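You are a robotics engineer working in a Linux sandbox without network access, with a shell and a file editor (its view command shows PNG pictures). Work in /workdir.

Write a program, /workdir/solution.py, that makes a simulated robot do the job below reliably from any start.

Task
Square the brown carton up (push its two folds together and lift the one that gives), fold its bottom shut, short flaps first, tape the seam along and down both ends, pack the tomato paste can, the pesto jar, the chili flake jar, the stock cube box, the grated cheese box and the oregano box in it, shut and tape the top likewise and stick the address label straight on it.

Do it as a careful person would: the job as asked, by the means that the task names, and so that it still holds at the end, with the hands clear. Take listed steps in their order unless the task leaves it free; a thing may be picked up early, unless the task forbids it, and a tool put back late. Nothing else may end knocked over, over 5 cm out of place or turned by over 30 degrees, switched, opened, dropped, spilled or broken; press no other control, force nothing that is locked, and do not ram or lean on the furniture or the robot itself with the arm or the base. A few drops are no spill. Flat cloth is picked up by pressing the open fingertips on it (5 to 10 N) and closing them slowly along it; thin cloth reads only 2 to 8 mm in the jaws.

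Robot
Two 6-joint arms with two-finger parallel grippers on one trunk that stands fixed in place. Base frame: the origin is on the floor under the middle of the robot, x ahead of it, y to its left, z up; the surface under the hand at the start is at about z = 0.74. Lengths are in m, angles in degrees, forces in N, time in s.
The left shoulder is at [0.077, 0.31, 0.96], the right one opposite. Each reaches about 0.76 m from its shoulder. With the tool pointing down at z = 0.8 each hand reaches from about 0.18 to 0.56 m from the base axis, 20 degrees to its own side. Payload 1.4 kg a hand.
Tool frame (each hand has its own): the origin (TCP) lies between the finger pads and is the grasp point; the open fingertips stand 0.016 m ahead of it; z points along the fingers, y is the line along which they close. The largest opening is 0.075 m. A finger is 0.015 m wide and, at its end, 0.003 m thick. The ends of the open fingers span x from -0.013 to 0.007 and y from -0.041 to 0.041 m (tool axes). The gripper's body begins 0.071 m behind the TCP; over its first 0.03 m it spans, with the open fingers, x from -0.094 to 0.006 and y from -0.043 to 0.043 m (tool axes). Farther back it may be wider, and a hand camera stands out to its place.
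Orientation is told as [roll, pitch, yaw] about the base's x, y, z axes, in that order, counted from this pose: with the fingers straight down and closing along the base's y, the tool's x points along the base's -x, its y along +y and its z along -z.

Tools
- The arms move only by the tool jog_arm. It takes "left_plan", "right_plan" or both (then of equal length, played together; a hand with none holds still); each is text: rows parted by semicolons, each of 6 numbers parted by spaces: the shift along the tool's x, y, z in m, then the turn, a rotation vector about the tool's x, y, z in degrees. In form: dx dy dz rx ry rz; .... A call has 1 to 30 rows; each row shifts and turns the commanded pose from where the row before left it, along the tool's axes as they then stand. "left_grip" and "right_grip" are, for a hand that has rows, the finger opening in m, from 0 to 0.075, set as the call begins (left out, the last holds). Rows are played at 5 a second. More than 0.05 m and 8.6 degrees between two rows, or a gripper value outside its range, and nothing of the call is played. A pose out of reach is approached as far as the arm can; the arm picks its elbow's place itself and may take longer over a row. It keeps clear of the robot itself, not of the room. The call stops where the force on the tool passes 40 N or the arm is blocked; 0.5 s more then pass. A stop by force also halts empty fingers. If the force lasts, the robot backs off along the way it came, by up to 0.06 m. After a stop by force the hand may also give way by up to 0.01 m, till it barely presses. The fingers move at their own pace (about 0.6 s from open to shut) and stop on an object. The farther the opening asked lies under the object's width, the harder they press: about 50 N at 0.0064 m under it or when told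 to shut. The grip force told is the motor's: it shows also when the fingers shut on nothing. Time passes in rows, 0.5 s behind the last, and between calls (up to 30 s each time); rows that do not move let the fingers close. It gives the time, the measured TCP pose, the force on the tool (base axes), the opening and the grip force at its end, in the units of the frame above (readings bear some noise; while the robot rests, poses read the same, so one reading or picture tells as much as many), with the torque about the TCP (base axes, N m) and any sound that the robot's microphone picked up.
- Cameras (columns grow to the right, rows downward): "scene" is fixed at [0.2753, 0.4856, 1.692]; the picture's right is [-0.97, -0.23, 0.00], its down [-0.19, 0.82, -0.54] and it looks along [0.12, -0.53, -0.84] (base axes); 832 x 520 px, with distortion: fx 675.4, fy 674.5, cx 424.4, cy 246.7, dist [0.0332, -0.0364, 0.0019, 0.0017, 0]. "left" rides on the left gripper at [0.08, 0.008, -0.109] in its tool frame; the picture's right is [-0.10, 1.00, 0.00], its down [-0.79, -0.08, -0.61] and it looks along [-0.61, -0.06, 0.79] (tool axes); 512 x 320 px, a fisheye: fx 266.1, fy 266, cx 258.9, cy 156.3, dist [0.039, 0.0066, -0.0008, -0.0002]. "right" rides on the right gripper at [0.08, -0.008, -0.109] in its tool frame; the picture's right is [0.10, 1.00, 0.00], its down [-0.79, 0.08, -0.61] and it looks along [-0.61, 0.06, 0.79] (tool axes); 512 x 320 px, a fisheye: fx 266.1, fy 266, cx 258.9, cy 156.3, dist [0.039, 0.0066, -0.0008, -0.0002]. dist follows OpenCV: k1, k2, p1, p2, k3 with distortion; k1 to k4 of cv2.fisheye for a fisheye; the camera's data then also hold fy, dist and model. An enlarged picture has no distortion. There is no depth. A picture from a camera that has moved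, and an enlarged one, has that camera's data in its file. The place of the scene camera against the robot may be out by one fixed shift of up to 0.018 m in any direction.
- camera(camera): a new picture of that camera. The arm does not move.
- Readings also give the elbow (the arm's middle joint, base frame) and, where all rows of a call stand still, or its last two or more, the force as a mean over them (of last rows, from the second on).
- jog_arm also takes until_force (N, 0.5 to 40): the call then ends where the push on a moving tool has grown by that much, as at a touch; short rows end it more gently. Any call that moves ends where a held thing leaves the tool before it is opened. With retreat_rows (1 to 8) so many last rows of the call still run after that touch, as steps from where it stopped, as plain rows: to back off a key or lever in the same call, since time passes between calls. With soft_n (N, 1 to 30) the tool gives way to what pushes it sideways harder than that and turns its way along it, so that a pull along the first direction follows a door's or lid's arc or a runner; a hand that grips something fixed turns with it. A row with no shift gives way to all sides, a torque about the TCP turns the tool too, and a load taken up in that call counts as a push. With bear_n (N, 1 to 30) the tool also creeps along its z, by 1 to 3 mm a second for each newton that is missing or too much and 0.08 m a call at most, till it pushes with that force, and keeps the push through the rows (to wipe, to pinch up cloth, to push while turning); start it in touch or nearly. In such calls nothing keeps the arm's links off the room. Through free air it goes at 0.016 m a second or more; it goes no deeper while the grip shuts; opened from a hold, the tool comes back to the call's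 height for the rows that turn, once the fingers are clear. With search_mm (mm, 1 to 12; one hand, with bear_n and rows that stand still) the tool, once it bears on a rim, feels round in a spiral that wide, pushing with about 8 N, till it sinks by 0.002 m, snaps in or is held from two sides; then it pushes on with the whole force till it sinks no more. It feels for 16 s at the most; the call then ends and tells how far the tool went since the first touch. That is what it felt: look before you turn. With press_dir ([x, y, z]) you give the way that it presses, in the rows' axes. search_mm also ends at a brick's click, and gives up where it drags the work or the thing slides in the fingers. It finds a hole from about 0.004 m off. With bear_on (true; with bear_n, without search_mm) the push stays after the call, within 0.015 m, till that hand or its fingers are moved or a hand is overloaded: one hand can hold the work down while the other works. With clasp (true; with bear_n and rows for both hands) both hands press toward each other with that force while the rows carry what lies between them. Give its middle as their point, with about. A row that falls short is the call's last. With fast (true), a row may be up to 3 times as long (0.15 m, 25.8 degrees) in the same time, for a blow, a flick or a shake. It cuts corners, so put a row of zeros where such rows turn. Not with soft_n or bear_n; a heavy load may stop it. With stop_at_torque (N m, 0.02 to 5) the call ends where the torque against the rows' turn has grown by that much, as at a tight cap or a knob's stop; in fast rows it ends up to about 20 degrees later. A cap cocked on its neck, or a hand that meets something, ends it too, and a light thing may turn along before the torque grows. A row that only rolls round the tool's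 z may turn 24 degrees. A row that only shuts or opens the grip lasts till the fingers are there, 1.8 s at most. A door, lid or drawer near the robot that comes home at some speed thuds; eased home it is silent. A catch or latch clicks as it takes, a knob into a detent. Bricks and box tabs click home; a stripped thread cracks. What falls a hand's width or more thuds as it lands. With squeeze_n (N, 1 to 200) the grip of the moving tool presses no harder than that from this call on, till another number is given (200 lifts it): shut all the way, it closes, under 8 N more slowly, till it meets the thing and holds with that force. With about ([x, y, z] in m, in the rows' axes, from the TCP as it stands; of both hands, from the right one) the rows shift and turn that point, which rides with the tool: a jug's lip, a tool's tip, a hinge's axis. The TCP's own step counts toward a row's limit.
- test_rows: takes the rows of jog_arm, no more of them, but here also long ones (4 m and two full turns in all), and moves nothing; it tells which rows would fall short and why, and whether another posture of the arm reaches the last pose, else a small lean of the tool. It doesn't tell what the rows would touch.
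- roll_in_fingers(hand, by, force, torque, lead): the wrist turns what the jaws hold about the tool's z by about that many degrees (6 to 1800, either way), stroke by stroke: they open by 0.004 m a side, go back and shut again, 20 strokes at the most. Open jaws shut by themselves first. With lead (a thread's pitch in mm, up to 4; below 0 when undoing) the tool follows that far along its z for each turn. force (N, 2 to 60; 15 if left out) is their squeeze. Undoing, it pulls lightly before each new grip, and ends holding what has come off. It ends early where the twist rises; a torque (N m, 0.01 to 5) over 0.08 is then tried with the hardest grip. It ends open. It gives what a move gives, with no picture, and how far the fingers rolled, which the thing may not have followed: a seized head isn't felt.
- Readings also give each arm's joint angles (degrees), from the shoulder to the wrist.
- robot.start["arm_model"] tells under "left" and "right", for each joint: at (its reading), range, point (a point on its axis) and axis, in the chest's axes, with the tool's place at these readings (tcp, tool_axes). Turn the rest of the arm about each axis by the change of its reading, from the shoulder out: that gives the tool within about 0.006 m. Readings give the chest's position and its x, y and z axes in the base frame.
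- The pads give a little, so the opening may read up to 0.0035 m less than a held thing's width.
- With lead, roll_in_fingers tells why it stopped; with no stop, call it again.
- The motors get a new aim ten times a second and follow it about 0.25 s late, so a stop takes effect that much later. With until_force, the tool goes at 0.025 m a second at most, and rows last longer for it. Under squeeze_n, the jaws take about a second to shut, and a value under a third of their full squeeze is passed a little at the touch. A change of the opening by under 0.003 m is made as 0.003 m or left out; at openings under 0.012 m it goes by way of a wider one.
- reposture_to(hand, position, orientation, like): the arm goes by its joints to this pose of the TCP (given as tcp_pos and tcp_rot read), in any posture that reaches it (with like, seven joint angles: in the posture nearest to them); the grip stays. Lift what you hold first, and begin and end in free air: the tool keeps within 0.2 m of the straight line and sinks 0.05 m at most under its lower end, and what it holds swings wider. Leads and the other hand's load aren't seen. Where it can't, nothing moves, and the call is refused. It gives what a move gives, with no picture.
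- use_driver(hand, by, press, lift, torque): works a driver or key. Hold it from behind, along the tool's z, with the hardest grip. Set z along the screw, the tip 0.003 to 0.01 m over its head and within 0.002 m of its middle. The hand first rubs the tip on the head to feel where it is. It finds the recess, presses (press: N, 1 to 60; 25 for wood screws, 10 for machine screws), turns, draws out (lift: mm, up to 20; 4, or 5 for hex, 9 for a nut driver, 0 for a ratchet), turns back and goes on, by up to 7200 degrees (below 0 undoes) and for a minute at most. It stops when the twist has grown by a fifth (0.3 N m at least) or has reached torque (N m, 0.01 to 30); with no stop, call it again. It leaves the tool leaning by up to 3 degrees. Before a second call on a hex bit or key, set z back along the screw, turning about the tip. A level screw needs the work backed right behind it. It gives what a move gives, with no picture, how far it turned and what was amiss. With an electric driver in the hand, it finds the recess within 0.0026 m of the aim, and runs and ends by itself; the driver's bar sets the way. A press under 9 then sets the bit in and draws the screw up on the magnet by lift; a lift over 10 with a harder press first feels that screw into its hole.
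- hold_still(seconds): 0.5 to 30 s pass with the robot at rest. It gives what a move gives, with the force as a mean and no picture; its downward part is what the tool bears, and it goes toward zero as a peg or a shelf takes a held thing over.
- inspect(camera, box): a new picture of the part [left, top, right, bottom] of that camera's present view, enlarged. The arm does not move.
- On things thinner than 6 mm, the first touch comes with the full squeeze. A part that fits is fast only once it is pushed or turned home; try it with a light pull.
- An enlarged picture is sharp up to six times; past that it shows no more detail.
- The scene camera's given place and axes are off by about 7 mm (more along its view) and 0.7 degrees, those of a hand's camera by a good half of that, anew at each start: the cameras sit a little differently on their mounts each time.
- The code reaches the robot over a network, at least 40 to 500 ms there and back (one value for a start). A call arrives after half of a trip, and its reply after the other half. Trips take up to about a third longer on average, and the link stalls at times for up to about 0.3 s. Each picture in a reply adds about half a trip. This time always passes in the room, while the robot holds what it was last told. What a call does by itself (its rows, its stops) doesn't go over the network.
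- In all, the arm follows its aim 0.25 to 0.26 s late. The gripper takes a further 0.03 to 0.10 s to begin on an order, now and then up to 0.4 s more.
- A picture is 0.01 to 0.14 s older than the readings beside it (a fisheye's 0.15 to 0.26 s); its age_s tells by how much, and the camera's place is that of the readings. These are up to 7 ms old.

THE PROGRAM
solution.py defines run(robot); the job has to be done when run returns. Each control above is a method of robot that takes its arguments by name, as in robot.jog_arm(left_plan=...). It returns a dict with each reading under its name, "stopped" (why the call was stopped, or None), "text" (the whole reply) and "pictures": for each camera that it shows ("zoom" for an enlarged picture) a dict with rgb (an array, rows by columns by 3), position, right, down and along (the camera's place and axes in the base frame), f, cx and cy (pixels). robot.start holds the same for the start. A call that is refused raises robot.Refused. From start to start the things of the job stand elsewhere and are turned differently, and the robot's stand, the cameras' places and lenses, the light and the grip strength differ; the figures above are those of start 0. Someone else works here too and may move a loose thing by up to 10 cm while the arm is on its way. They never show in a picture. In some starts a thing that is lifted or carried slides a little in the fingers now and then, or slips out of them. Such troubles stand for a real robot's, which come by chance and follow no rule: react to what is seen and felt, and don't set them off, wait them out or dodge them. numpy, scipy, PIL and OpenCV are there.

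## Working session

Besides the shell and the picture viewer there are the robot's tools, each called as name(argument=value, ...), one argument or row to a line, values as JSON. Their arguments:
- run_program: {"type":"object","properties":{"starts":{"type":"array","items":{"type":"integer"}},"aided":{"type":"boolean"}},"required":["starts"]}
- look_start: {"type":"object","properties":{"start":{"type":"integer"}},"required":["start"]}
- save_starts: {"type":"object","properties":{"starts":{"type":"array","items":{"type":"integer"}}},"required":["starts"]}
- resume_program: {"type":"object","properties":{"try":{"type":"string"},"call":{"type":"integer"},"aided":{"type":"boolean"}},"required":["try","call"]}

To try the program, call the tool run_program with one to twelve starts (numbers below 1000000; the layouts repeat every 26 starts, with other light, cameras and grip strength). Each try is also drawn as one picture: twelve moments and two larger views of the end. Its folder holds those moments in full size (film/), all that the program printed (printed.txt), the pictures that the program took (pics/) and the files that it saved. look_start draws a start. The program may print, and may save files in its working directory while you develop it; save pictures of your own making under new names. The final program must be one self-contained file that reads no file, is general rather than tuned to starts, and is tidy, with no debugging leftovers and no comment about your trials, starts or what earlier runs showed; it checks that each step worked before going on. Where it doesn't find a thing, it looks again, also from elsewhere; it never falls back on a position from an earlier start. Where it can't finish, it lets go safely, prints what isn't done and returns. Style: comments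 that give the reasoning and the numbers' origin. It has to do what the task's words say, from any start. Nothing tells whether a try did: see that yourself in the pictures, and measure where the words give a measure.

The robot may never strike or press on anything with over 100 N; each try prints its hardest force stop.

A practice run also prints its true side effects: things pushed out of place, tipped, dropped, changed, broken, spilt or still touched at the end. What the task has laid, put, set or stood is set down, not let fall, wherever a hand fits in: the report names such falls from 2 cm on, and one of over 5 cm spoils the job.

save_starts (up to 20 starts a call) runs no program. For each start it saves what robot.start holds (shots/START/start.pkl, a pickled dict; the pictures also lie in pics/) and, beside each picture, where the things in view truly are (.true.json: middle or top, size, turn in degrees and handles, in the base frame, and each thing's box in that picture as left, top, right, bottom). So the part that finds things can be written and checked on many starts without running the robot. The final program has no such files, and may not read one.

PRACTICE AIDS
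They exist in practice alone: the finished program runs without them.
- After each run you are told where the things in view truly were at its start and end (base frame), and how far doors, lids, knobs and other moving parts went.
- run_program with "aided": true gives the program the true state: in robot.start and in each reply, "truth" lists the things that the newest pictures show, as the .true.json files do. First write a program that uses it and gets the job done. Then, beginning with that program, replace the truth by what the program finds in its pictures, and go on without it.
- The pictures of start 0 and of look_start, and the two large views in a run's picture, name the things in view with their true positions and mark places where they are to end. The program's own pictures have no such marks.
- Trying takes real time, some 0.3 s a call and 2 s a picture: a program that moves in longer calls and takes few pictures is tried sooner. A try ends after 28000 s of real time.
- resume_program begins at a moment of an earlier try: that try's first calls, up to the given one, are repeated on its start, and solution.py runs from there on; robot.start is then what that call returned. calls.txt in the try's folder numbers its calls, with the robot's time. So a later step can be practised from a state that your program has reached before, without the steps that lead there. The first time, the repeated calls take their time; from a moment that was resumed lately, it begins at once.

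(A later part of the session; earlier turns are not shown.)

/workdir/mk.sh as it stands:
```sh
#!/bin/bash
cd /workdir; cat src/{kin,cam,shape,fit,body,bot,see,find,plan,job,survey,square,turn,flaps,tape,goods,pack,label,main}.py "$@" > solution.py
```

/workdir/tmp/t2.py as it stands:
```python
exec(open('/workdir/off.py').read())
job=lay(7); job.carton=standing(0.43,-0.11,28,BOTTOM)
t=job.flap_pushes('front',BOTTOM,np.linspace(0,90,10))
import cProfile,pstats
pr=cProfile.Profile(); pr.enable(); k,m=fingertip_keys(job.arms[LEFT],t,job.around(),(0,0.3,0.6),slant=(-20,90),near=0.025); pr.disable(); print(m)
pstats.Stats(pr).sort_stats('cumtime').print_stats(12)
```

```bash
cd /workdir && cat src/see.py && cat src/job.py && cat src/main.py && cat exp/t3.py && cat exp/dev2.py
```

```text
APEXES = vec([0.007, -0.039, 0.016], [0.007, 0.039, 0.016])     # the open fingers' corners nearest the camera
SIGHT = rot(X, 14) @ Z              # a hand camera's line of sight that passes just over the fingertips


def lookouts(arm, target, direction, distances, cone):
    """Reachable tool poses that have the target in sight, within `cone` degrees of that direction."""
    R = ORIENTATIONS[ORIENTATIONS @ SIGHT @ unit(direction) > math.cos(math.radians(cone))]
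    far = np.random.default_rng(0).uniform(*distances, (len(R), 1))
    T = poses(target - far * (R @ SIGHT), R) @ inv(arm.mount)
    return T[joint_margin(inverse(arm.hand, T)) > 7]


def is_free(arm, T, obstacles, avoid):
    balls = arm.balls(T, OPEN)
    return clearance(balls, obstacles) > 0.03 and apart(balls, avoid) > 0.05 and arm.margin(T) > 5


def vantage(arm, points, wanted, direction, distance, obstacles, avoid):
    """The free pose that shows most of the wanted points, as nearly along that direction and from that far as can be."""
    target = wanted @ points / wanted.sum()
    T = lookouts(arm, target, direction, (0.75 * distance, 1.3 * distance), 60)
    cameras = T @ arm.mount
    local = (points - cameras[:, None, :3, 3]) @ cameras[:, :3, :3]
    shown = arm.lens.visible(arm.lens.project(local, np.eye(4))) @ wanted / wanted.sum()
    sight = target - cameras[:, :3, 3]
    merit = shown + unit(sight) @ unit(direction) - 0.5 * np.abs(np.linalg.norm(sight, axis=1) / distance - 1)
    merit -= np.abs(inverse(arm.hand, T) - arm.q).max(1) / 2000
    for i in np.argsort(-merit):
        if is_free(arm, T[i], obstacles, avoid):
            return T[i]
    raise Trouble('the %s hand finds no place to look from' % arm.hand)


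def spread_out(hand, frames, count):
    """Those of the poses that differ most in their joint angles, in an order that makes a short way."""
    q = inverse(hand, np.array(frames)) * vec(2, 2, 1.5, 1, 1, 0.6)
    chosen = [int(np.argmin(np.linalg.norm(q - np.median(q, 0), axis=1)))]
    while len(chosen) < min(count, len(frames)):
        chosen.append(int(np.argmax(cdist(q, q[chosen]).min(1))))
    order = min(itertools.permutations(chosen), key=lambda o: np.abs(np.diff(q[list(o)], axis=0)).max(1).sum())
    return [frames[i] for i in order]


class Grid:
    """A level raster over the table, on which pictures are laid as if seen from straight above."""

    def __init__(self, low, high, cell):
        self.low, self.cell = np.asarray(low, float), cell
        self.xy = np.stack(np.meshgrid(*(np.arange(a, b, cell) for a, b in zip(low, high)), indexing='ij'), -1)

    def lay(self, view, height):
        """The colours at that height, and where the view shows them."""
        points = np.dstack([self.xy, np.full(self.xy.shape[:2], height)])
        return view.sample(view.project(points), view.smooth), view.shows(points)

    def match(self, image, template, angles):
        """Best score and x, y, angle of a template(x, y) laid over the image."""
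        half = int(0.26 / self.cell)
        xy = np.stack(np.meshgrid(*[np.arange(-half, half + 1) * self.cell] * 2, indexing='ij'), -1)
        best = (-np.inf, None)
        for angle in angles:
            local = xy @ rot(Z, angle)[:2, :2]
            kernel = template(local[..., 0], local[..., 1]).astype(np.float32)
            score = cv2.filter2D(image.astype(np.float32), -1, kernel / np.abs(kernel).sum(), borderType=cv2.BORDER_CONSTANT)
            i = np.unravel_index(np.argmax(score), score.shape)
            if score[i] > best[0]:
                best = (score[i], vec(*self.xy[i], angle))
        return best


def warmth(colour):
    return np.log((colour[..., 0] + 8) / (colour[..., 2] + 8))


def rectangle(x, y, length, width):
    return (np.abs(x) < length / 2) & (np.abs(y) < width / 2)


def find_flat_carton(views):
    """Rough x, y, angle of the flat carton: the one big brown rectangle on the table."""
    grid = Grid((0.15, -0.6), (0.8, 0.45), 0.005)
    votes, seen = 0.0, 0.0
    for view in views:
        colour, visible = grid.lay(view, TABLE + 0.008)
        votes, seen = votes + visible * np.where(warmth(colour) > 0.52, 1.0, -1.0), seen + visible
    size = HEIGHT + 2 * FLAP, LENGTH + WIDTH
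    score, place = grid.match(votes / np.maximum(seen, 1), lambda a, b: 2.0 * rectangle(a, b, *size)
                                      - rectangle(a, b, size[0] + 0.06, size[1] + 0.06), range(-48, 49, 3))
    if score < 0.5:
        raise Trouble('no flat carton in view')
    return place


def fingertips(views, guesses):
    """Pixels of the two open fingertips; they stay dark in all views while the background changes."""
    pale = np.max([v.smooth.max(2) for v in views], 0)
    tips = []
    for u, v in np.rint(guesses).astype(int):
        window = cv2.resize(pale[v - 30:v + 40, u - 34:u + 34], None, fx=4, fy=4)
        level = (np.percentile(window[-60:], 10) + np.median(window[:40])) / 2
        _, parts = cv2.connectedComponents((window < level).astype(np.uint8))
        rows, columns = np.nonzero(parts == np.bincount(parts[-1][parts[-1] > 0]).argmax())
        tips.append((u - 34.4 + columns[rows < rows.min() + 20].mean() / 4, v - 30.5 + rows.min() / 4))
    return np.array(tips)


def calibrate(bot, views, place):
    """Fit both arms' errors and the flat carton's place to the hand cameras' views of its outline.

    The fingertips, seen in the same views, tie each camera to its fingers.
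    """
    own = {h: [v for v in views if v.hand == h] for h in HANDS}
    tips = {h: fingertips(own[h], own[h][0].project(APEXES, bot.arms[h].mount)) for h in HANDS}

    def errors(x):
        return {LEFT: x[3:21], RIGHT: x[21:]}

    def model(x):
        return Carton(x[:3]).panels, [bot.arms[v.hand].camera(v.q, errors(x)[v.hand]) for v in views]

    def tip_misfit(x):
        return np.concatenate([(own[h][0].project(APEXES, bot.arms[h].mount @ small_pose(e[12:])) - tips[h]).ravel()
                               for h, e in errors(x).items()]) / 0.7

    # Each view is first placed by itself, for the readings may be six degrees out.
    panels, alone = Carton(place).panels, []
    for view in views:
        x, hits, counts = fit_outline([view], lambda x: (panels, [view.T @ small_pose(x)]), np.zeros(6),
                                      [0.012] * 3 + [3.0] * 3, (45, 20, 10, 5, 3))
        if hits > 0.5 * counts:
            points = placed(panels, *outline(view, view.T @ small_pose(x), panels, 0.03)[:2])
            alone.append((view, points, view.project(points, view.T @ small_pose(x))))
    x0, sigma = np.r_[place, ERROR_MEAN, ERROR_MEAN], np.r_[0.03, 0.03, 5.0, ERROR_SPREAD, ERROR_SPREAD]

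    def rough_misfit(u):
        x = x0 + sigma * u
        moved = Carton(x[:3]).T @ inv(Carton(place).T)
        return np.concatenate([u, tip_misfit(x)] + [
            (v.project(apply(moved, points), bot.arms[v.hand].camera(v.q, errors(x)[v.hand])) - pixels).ravel() / 5
            for v, points, pixels in alone])

    x = x0 + sigma * least_squares(rough_misfit, np.zeros(len(x0)), loss='soft_l1', max_nfev=12).x
    x, hits, counts = fit_outline(views, model, x0, sigma, (8, 4, 3), extra=tip_misfit, start=x)
    if min(np.median([s for s, v in zip(hits / counts, views) if v.hand == h]) for h in HANDS) < 0.5:
        raise Trouble('the views of the flat carton do not fit together')
    for hand, error in errors(x).items():
        arm = bot.arms[hand]
        arm.error = error
        arm.goal = Key(arm.tool())
    for view in views:
        view.T = bot.arms[view.hand].camera(view.q)
    return x[:3]


def place_roughly(views, carton):
    """The place within 0.12 m at which most of the carton's edges lie on brown in all views."""
    home = carton.at((0, 0, 0))
    points = np.vstack([apply(F, half * vec(a, 0, b) * 0.93) for F, half in home.panels for a in (-1, 0, 1) for b in (-1, 1)])
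    brown = [cv2.blur(np.where(v.hidden, 0.7, warmth(v.smooth) > 0.5).astype(np.float32), (5, 5)) - 0.7 for v in views]
    rng, scale = np.random.default_rng(0), vec(0.05, 0.05, 10)
    tries = rng.normal(size=(1500, 3))
    for spread in (0.3, 0.12, 0.05, 0.0):
        places = carton.place + scale * tries
        world = points @ Rotation.from_euler('z', places[:, 2:], degrees=True).as_matrix().transpose(0, 2, 1)
        world += places[:, None] * (1, 1, 0)
        merit = sum(v.sample(v.project(world), b).mean(1) for v, b in zip(views, brown)) - 0.003 * (tries ** 2).sum(1)
        best = tries[np.argsort(-merit)[:12]]
        tries = np.vstack([best, np.repeat(best, 40, 0) + spread * rng.normal(size=(480, 3))])
    return carton.at(carton.place + scale * best[0])
def fit_carton(views, guess, give=3.0, flap_give=6.0):
    """The carton that fits the views best: its support, the share of its outline that is seen, and itself.

    The support is the number of outline points seen beyond half of them; it tells rival guesses apart.
    The shear may differ from the guess by `give` degrees or so, a flap that is not taped down by `flap_give`.
    """
    loose = [f for f in FLAPS if guess.angle(*f) != 90.0]
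    n = 4 + len(loose)

    def carton(x):
        return Carton(x[:3], guess.turns, x[3], {**guess.flaps, **dict(zip(loose, x[4:n]))})

    def model(x):
        return carton(x).panels, [v.T @ small_pose((0, 0, 0, *turn, 0)) for v, turn in zip(views, x[n:].reshape(-1, 2))]

    def fit(start, reaches):
        x, hits, counts = fit_outline(views, model, np.r_[start.place, start.shear, [start.angle(*f) for f in loose], [0, 0] * len(views)],
                                      [0.012, 0.012, 4.0, give] + [flap_give] * len(loose) + [0.35] * 2 * len(views), reaches)
        return (hits - counts / 2).sum(), hits.sum() / counts.sum(), carton(x)

    # With its bottom open the carton stays at any shear that it is pushed to, from 60 degrees up.
    limp = guess.limp and guess.shear > 45
    starts = [guess] + [place_roughly(views, guess.sheared(guess.shear + more)) for more in (0, -12, -24, 12)[:4 if limp else 1]]
    best = max((fit(start, (24, 10, 5, 3)) for start in starts), key=first)
    return max(best, fit(Carton(best[2].place, guess.turns, best[2].shear, guess.flaps), (10, 6, 4, 3)), key=first)


TRUNK = [box((0.02, 0, 0.83), (0.25, 0.8, 0.05)), box((0.0, 0, 1.3), (0.06, 0.06, 0.9))]     # shelf and mast
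TABLE_TOP = box((0.6, 0, TABLE - 0.02), (0.9, 2.0, 0.04))
BOARD_TOP = TABLE + 0.009           # of the two wooden boards that the goods and the tape gun lie on
AMPLE = 0.55                        # a merit with which a step is carried out as the carton stands


def rate(step, floor=-np.inf):
    """Let a step plan, and return its least merit (1 is ample, under 0 fails).

    A step is a generator: it yields merits while it plans, then None, and then moves the arms.
    """
    worst = 2.0
    for merit in step:
        if merit is None or min(worst, merit) <= floor:
            return worst if merit is None else min(worst, merit)
        worst = min(worst, merit)
    return worst


def perform(step):
    for _ in step:
        pass


def best_of(steps, count=14):
    """Of (label, step) in the order of liking, the first with ample merit or else the best: merit, label, step."""
    best = (0.0, None, None)
    for label, step in itertools.islice(steps, count):
        merit = rate(step, best[0] + 0.05 * bool(best[0]))
        if merit > best[0] + 0.05 * bool(best[0]):
            best = (merit, label, step)
        if merit > AMPLE:
            break
    return best


def area(low, high, height):
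    return np.array([(x, y, height) for x in np.linspace(low[0], high[0], 8) for y in np.linspace(low[1], high[1], 8)])


def wall_at(y):
    """The room's wall at the table's right end."""
    return box((0.5, y - 0.1, 1.1), (1.6, 0.2, 1.0))


class Job:
    """What is known of the table, and the ways to look at it."""

    def __init__(self, robot):
        self.bot = Bot(robot)
        self.arms = self.bot.arms
        self.carton = self.gun = self.gun_home = self.label = self.label_skew = self.table_edge = None
        self.packed = {}            # name: solid, in the carton's frame
        self.taken = None           # name of the one in the left hand, and the tool's pose where it was gripped
        self.fall = None            # over which place of the table a thing has left the fingers
        self.goods_seen = False     # whether nothing has gone amiss since the last look at the goods
        # Solids of all else around.  Till they are found, keep over 0.1 m and short of the instruction card.
        self.things = {'clutter': box((0.6, 0, TABLE + 0.05), (0.9, 2.0, 0.1)), 'card': box((0.82, 0, 0.95), (0.4, 1.2, 0.4)),
                       'wall': wall_at(-0.66)}

    def around(self, *but):
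        """All that the arms must keep clear of, except the carton and the things named."""
        return TRUNK + [TABLE_TOP] + self.others(*but)

    def others(self, *but):
        return [solid for name, solid in self.things.items() if name not in but]

    def everything(self):
        return self.around() + (self.carton.panels if self.carton else [])

    def travel(self, goals, grips=None, rest=0):
        self.bot.travel(goals, self.everything(), grips, rest=rest)

    def park(self, *hands):
        if hands:
            self.travel({h: parked(h) for h in hands})

    def withdraw(self):
        """Out of whatever the hands have run into: ease off, draw back along the fingers and upward, and park."""
        for hand, arm in self.arms.items():
            if arm.weight:
                self.bot.move({hand: [eased(arm.goal)]}, {hand: 0.0}, rest=8)
                if arm.gap < 0.008:
                    arm.load = arm.weight = None
                    self.fall = arm.goal.T[:2, 3]
            for back in (0.0, 0.015, 0.025, 0.04):
                # Fingers that are shut on a flap would drag the carton along.
                grip = {hand: 0.02} if arm.load is None and arm.grip == 0 and arm.gap > 0.0015 else None
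                try:
                    self.bot.move({hand: [eased(arm.goal, back * unit(Z - 1.2 * arm.goal.T[:3, 2]))]}, grip, step=0.01, rest=2)
                except Trouble:
                    continue
        self.park(*HANDS)

    def room(self, carton, frames=None):
        """Merit of the carton's place, or of its poses on a way: 15 mm from other things is ample."""
        edges = np.vstack([apply(F, half * (a, 0, b)) for F, half in carton.panels for a in np.linspace(-1, 1, 9) for b in (-1, 0, 1)])
        balls = np.column_stack([apply(inv(carton.T), edges), np.full(len(edges), BOARD / 2)])
        return min(clearance(carried(balls, T), self.others() + [SHELF]) for T in frames or [carton.T]) / 0.015

    def footing(self, carton):
        """Merit of its stand on the table.  A corner may overhang, the more the broader the carton stands."""
        walls = np.vstack([apply(F, half * CORNERS) for F, half in carton.panels[::3]])
        return (walls[:, 0].min() - self.table_edge + (0.005, 0.025, 0.005, 0.05)[carton.turns]) / 0.015
< truncated lines 303-366 >
... max((self.carton.at(place + y * Y, turns) for y in (0, 0.012, -0.012)), key=lambda c: min(self.room(c), 1))
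                if self.footing(carton) > AMPLE and self.room(carton) > AMPLE:
                    offered = np.vstack([offered, place * scale])
                    yield carton

    def expect(self, step, *outcomes):
        """Carry out a planned step, and then see which of the outcomes it had."""
        try:
            perform(step)
            self.carton = outcomes[0]
        except Trouble as trouble:
            print('Backing off:', trouble)
            self.withdraw()
            outcomes = outcomes[::-1]
        self.look_at_carton(*outcomes)

    def do(self, step, liked, *arguments):
        """Carry out a step.  If the arms cannot where the carton stands, slide it first to where they can."""
        def by_way_of(there):
            yield from itertools.takewhile(lambda merit: merit is not None, step(self, there, *arguments))
            yield from slide(self, self.carton, there)

        for moves in range(4):
            plan = step(self, self.carton, *arguments)
            here = rate(plan, 0.0)
            trace('note', self, step.__name__, self.carton.place, here)  #D
            if here > (AMPLE if moves == 0 else 0.25) or moves == 3:
                break
            merit, there, move = best_of((carton, by_way_of(carton)) for carton in self.places(liked))
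            if there is None or merit < here + 0.15 and here > 0:
                break
            trace('note', self, 'slide', there.place, merit)  #D
            self.expect(move, there, self.carton)
        if here <= 0:
            raise Trouble('the arms find no way to do it')
        perform(plan)


def stages(job):
    """The job in order: each step's name, a check whether it is done, and a try at it.

    The places named (x, y, phi) are the middles of the regions in which the arms reach all that the step needs.
    """
    def rests(turns):
        return lambda: job.carton.turns == turns

    def folded(walls, end, angle):
        return lambda: min(job.carton.angle(wall, end) for wall in walls) > angle

    def lane(x):
        return [(x, job.carton.place[1], 0)]

    def by_the_goods():
        return [(job.table_edge + 0.06, 0.05, 0)]

    return [
        ('find the things', lambda: 'clutter' not in job.things, lambda: survey(job)),
        ('open the carton', lambda: job.carton.shear > 45, lambda: job.do(opening, lane(0.5))),
        ('stand it bottom up', rests(1), lambda: turn_on(job, [(0.42, -0.06, 0)])),
        ('square it', lambda: abs(job.carton.shear - 90) < 7, lambda: job.do(twist_square, [(0.42, -0.06, 0)])),
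        # The short flaps have to spring back to about level, or the long ones would jam on them.
        ('fold the short bottom flaps', folded(SHORT, BOTTOM, 78), lambda: job.do(fold, [(0.42, -0.06, 0)], SHORT, BOTTOM, 147)),
        ('fold the long bottom flaps', folded(LONG, BOTTOM, 42), lambda: job.do(fold, [(0.45, -0.11, 36)], LONG, BOTTOM, 90)),
        ('tape the bottom', folded(LONG, BOTTOM, 80), lambda: seal(job, BOTTOM, [(0.47, -0.12, 30), (0.46, -0.11, 10), (0.48, -0.07, 38)])),
        ('lay it on its back', rests(2), lambda: turn_on(job, lane(0.52))),
        ('stand it on its bottom', rests(3), lambda: turn_on(job, by_the_goods())),
        *(('pack the ' + name, lambda name=name: name in job.packed, lambda: pack(job, by_the_goods())) for name in GOODS),
        ('fold the short top flaps', folded(SHORT, TOP, 55), lambda: job.do(fold, [(0.42, -0.06, 22)], SHORT, TOP, 107)),
        ('fold the long top flaps', folded(LONG, TOP, 42), lambda: job.do(close_top, [(0.44, -0.06, 26)])),
        ('tape the top', folded(LONG, TOP, 80), lambda: seal(job, TOP, [(0.5, -0.135, 8), (0.535, -0.08, 18)])),
        ('put the tape gun back', lambda: job.gun_home is None, lambda: return_gun(job)),
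        ('stick the label on', lambda: job.label_skew is not None, lambda: label_carton(job, [(0.48, -0.1, 0)]))]


def accomplish(job, done, attempt):
    """Try a step till it is seen to be done; after a mishap get clear and see how the carton stands."""
    mishap = False
    for _ in range(5):
        try:
            if mishap:
                job.withdraw()
                if 'clutter' not in job.things:
                    job.look_at_carton()
            mishap = False
            if not done():
                attempt()
        except (Trouble, job.bot.robot.Refused) as trouble:
            print('Backing off:', trouble)
            mishap = True
        if not mishap and done():
            return True
    return False


def run(robot):
    job = Job(robot)
    todo = stages(job)
    while todo and accomplish(job, *todo[0][1:]):
        del todo[0]
    job.park(*HANDS)
    print('Not done: ' + ', '.join(name for name, _, _ in todo) if todo else 'All done.')
def lay_down(job,name,rng):
    solid=job.things[name]; best=(np.inf,)
    for a in (rng.permutation(24)*15 if solid[1][1]==0 else (90,270)):
        for lean in (-44,-40,56,60):
            T=grip_on(solid,yaw_of(solid[0])+a,lean,0,0.018); h=toppled(name)
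            F=turned(T,T[:3,1],90*np.sign(lean),solid[0][:3,3])
            if F[2,2]>0: F=turned(T,T[:3,1],-90*np.sign(lean),solid[0][:3,3])
            F=shifted(F,(h[2]-solid[1][2])*Z); up=(F@inv(T))[:3,2]
            there=pose(solid[0][:3,3]+(h[2]-solid[1][2])*Z,rot(Z,math.degrees(math.atan2(up[1],up[0])) if solid[1][1]==0 else yaw_of(solid[0]))),h
            c=max(best_grip(job,name,solid,[T])[0],best_grip(job,name,there,[F])[0])+rng.random()*0.4
            best=min(best,(c,T,there,F),key=first)
    print('lay',name,'%.2f'%best[0],'yaw %.0f'%yaw_of(best[2][0]))
    if best[0]<1.6: take(job,name,best[1]); put(job,name,*best[2:])
def report(job):
    for n in GOODS: print('   ',n[:5],mm(job.things[n][0][:3,3]),'%.0f'%yaw_of(job.things[n][0]),mm(job.things[n][1],2000),'true',mm(job.bot.truth[n]['centre']),job.bot.truth[n].get('yaw'))
@guarded
def run(robot):
    job=go_on(robot,0); rng=np.random.default_rng(int(1000*job.table_edge))
    for name in ('chili flake jar','tomato paste can','pesto jar','oregano box','grated cheese box'):
        try: lay_down(job,name,rng)
        except Trouble as t: print('T',t); job.withdraw()
    report(job); job.fall=job.things['goods board'][0][:2,3]; look_at_goods(job); report(job)
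    print('cloth',job.things.get('cloth',[np.eye(4)])[0][:3,3],job.bot.truth.get('blue t-shirt',{}).get('centre'))
    for name in ('chili flake jar','tomato paste can','pesto jar'):
        try:
            if rolls(name,job.things[name][1]):
                if best_grip(job,name,job.things[name],grips_to_right(job.things[name]))[0]>1: restage(job,name,plain_grips(name,job.things[name]),grips_to_right)
                restage(job,name,grips_to_right(job.things[name]),lambda s:grips_on(s,[0]),upright=True)
        except Trouble as t: print('T',t); job.withdraw()
    job.fall=None; look_at_goods(job); report(job)


# ---------------- dev helpers ----------------
import pickle, builtins, time, sys, json, traceback
np.set_printoptions(precision=3,suppress=True,linewidth=200)
def print(*a,**k):
    with open('out.txt','a') as f: builtins.print(*a,file=f,**k)
def mm(v,k=1000): return ','.join('%d'%round(x*k) for x in v)
_call=Bot.call
def _logged(self,name,**k):
    r=_call(self,name,**k); self.n=getattr(self,'n',0)+1
    if not hasattr(self,'truth'): self.truth={t['name']:t for t in self.robot.start.get('truth',[])}
    if 'truth' in r: self.now={t['name']:t for t in r['truth']}; self.truth.update(self.now)
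    for a in r:
        if 'reach' in a or 'short' in a: print('   !',self.n,a,r[a])
        elif ('sound' in a or 'heard' in a) and 'rip' not in str(r[a]): print('<%d %s>'%(self.n,str(r[a])[:24]),end='')
    if r.get('stopped'): print('   STOP',self.n,r['stopped'][:70]); self.stop={a:b for a,b in r.items() if a!='pictures'}
    return r
Bot.call=_logged
def true_state(job,near):
    """True carton (aided runs) as a Carton, tilt off that rest, from the newest truth."""
    T=getattr(job.bot,'now',{}); sh=near.shear; flaps=dict(near.flaps); names=[]
    if 'brown carton back wall' in T: sh=180-T['brown carton back wall']['now']
    for n in ('left wall','right wall'):
        if 'brown carton '+n in T: sh=T['brown carton '+n]['now']
    for w in WALLS:
        names.append('brown carton'+('' if w=='front' else ' %s wall'%w))
        for e,n in ((-1,'bottom'),(1,'top')):
            names.append('brown carton %s %s flap'%(w,n))
            if names[-1] in T and 'now' in T[names[-1]]: flaps[w,e]=T[names[-1]]['now']
    if sum(n in T for n in names)<3: return None
    def res(x):
        P=carton_panels(near.T@small_pose(x*[1,1,1,100,100,100]),sh,flaps)
        return np.concatenate([p[0][:3,3]-T[n]['centre'] for n,p in zip(names,P) if n in T]+[x*1e-3])
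    F=near.T@small_pose(least_squares(res,np.zeros(6)).x*[1,1,1,100,100,100])
    C=Carton((*F[:2,3],math.degrees(math.atan2(-F[0,0],F[1,0]))),near.turns,sh,flaps)
    return C,np.linalg.norm(rotvec(F[:3,:3]@C.T[:3,:3].T))
def state(C): return 'k%d %s,%.0f sh%.0f '%(C.turns,mm(C.place[:2]),C.place[2],C.shear)+'/'.join(','.join('%.0f'%C.angle(w,e) for w in WALLS) for e in (BOTTOM,TOP))
def off(C,t):
    if not t: return ''
    d=np.abs(np.r_[(C.place-t[0].place)*(250,250,.5),(C.shear-t[0].shear)/4,[(C.angle(*f)-t[0].angle(*f))/9 for f in FLAPS],t[1]/3])
    return '| TRUE '+state(t[0])+' t%.0f'%t[1] if d.max()>1 else ''
def exerted(arm,at=None):
    at=arm.goal.at if at is None else at
    J=jacobian(arm.hand,arm.q,apply(forward(arm.hand,arm.q),at))[:3]; w=vec(.1,.1,.1,1,1,1)
    tau=STIFFNESS*np.radians(arm.aim-arm.q)
    if arm.weight: tau=tau-arm.weight[0]*jacobian(arm.hand,arm.q,apply(forward(arm.hand,arm.q),arm.weight[1]))[2]
    return np.linalg.lstsq(J.T*w[:,None],tau*w,rcond=None)[0]
VERBOSE=set()
def short(a):
    if isinstance(a,float): return '%.3g'%a
    if isinstance(a,dict): return '{'+' '.join(short(v) for v in a.values())+'}'
    if isinstance(a,(list,tuple,np.ndarray)): return '('+','.join(short(v) for v in a)+')'
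    return str(a)
def keep_views(job,views,tag):
    pickle.dump(([{a:b for a,b in v.__dict__.items() if a not in('smooth','screens')} for v in views],getattr(job.bot,'now',None)),open('views_%04d_%s.pkl'%(job.bot.n,tag),'wb'))
def trace(what,job,*a):
    if what=='glance': print('[glance %s %d d%s]'%(a[0][:5],100*a[1],mm(a[2][:2])),end=''); return
    n=job.n if what=='steer' else job.bot.n
    if what=='steer' and 'steer' in VERBOSE: print(' '.join(mm(job.arms[h].miss(k))+'F'+mm(exerted(job.arms[h]),1) for h,k in zip(*a)),end=' | ')
    if what=='note': print(n,*map(short,a))
    if what=='found':
        name,score,T=a; t=job.bot.truth.get({'label':'address label','gun board':'packing board'}.get(name,name))
        print('[%s %d%s]'%(name.split()[0],100*score,' e'+mm(T[:2,3]-t['centre'][:2]) if t else ''),end='')
    if what=='carton':
        fits,views=a; _,sh,C=max(fits,key=first); keep_views(job,views,'carton'); t=true_state(job,C)
        print(n,'LOOK%d'%(100*sh),mm([f[0] for f in fits],1),state(C),off(C,t))
    if what=='goods' and job.fall is not None: keep_views(job,a[0],'goods'); pickle.dump(a[1:],open('goods_%04d.pkl'%n,'wb')); save(job,'fall')
    if what=='over':
        views,sh,C=a; keep_views(job,views,'over'); pickle.dump((job.carton.place,job.carton.shear,job.carton.flaps),open('over_%04d.pkl'%n,'wb')); print('[over %d d%s]'%(100*sh,mm((C.place-job.carton.place)*(1,1,.001))),end='')
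    if what=='spy' and 'spy' in VERBOSE:
        t=true_state(job,job.carton); print(n,'  spy',state(t[0])+' t%.0f'%t[1] if t else '',' '.join(mm(r.miss()) for r in job.arms.values()))
class _P(pickle.Pickler):
    def persistent_id(self,o): return 'C:'+o.__name__ if isinstance(o,type) and globals().get(o.__name__) is o and o.__module__==Job.__module__ else None
class _U(pickle.Unpickler):
    def persistent_load(self,p): return globals()[p[2:]]
def save(job,name):
    r,rep=job.bot.robot,job.bot.reply; job.bot.robot=None; job.bot.reply={k:v for k,v in rep.items() if k!='pictures'}
    with open('ck_%.2f_%.4f.pkl'%(rep['t'],rep['left_tcp_pos'][0]),'wb') as f: _P(f).dump(job)
    job.bot.robot,job.bot.reply=r,rep; print('== %s: call %d t %.0f cpu %.0f'%(name,job.bot.n,rep['t'],time.process_time()))
def load(robot):
    import glob
    t,x=robot.start['t'],robot.start['left_tcp_pos'][0]
    if t==0: job=Job(robot); job.stage=0
    else:
        def d(f): a=f.split('ck_')[1][:-4].split('_'); return abs(float(a[0])-t)+300*abs(float(a[1])-x)
        f=min(sorted(glob.glob('/workdir/runs/*/ck_*.*_*.pkl'))[::-1],key=d); print('resume',f[14:],'%.2f'%d(f))
        job=_U(open(f,'rb')).load(); job.bot.robot=robot; job.bot.n0=job.bot.n; job.__dict__.setdefault('taken',None); job.__dict__.setdefault('fall',None); job.packed={n:(F if isinstance(F,tuple) else (F,half_of(n))) for n,F in job.packed.items()}
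    JOB[0]=job
    return job
def guarded(f):
    def run(robot):
        try: f(robot)
        except Exception as e: print('FAILED',repr(e)[:200],' < '.join('%s:%d'%(f.name,f.lineno) for f in traceback.extract_tb(e.__traceback__)[::-1][:7]))
    return run
def split_calls(when,rows=2,spy=True):
    """From now on, calls for which when(n) holds are sent a few rows at a time, with the readings printed."""
    play=Bot.play
    def parts(self,aims,grips=None,**o):
        if not when(self): return play(self,aims,grips,**o)
        for i in range(0,max(map(len,aims.values())),rows):
            play(self,{h:q[i:i+rows] for h,q in aims.items()},grips,**o)
            s=' '.join('%s %s F%s R%s'%(h[0],mm(apply(self.arms[h].tool(),self.arms[h].goal.at)),mm(exerted(self.arms[h]),1),mm(self.reply[h+'_wrist_force'],1)) for h in aims)
            t=spy and true_state(JOB[0],JOB[0].carton)
            print('   ',i,s,state(t[0])[:22]+' t%.0f'%t[1] if t else '')
    Bot.play=parts
JOB=[None]
def go_on(robot,last=99):
    job=load(robot); S=stages(job)
    while job.stage<=min(last,len(S)-1):
        name,done,attempt=S[job.stage]; was=job.bot.__dict__.get('n')
        if not accomplish(job,done,attempt): print('GAVE UP',name); return job
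        job.stage+=1
        if job.bot.n!=was: save(job,'%d %s'%(job.stage-1,name))
    job.park(*HANDS); print('END'); return job
_play0=Bot.play
def _play1(self,aims,grips=None,**o):
    was={h:self.arms[h].aim for h in aims}
    try: return _play0(self,aims,grips,**o)
    except Trouble as t:
        if not hasattr(self,'stop'): raise
        import re
        m=re.search(r'row (\d+)',str(t)); i=int(m.group(1)) if m else 1
        for h,q in aims.items():
            q=[was[h]]+q
            print('    ',h[0],len(q)-1,'rows; aims',*[mm(a,1) for a in q[max(i-2,0):i+1]],'read',mm(self.stop[h+'_joint angles'],1),'tcp',mm(self.stop[h+'_tcp_pos']),'F',mm(self.stop[h+'_wrist_force'],1),'from',mm(q[0],1))
        raise
Bot.play=_play1
```

```bash
cd /workdir && ./mk.sh exp/dev2.py exp/t2.py && python3 -c "import ast;ast.parse(open('solution.py').read())" && cat exp/t2.py && rm -rf tmp/src_102 && cp -r src tmp/src_102
```

```text
@guarded
def run(robot): go_on(robot)
```

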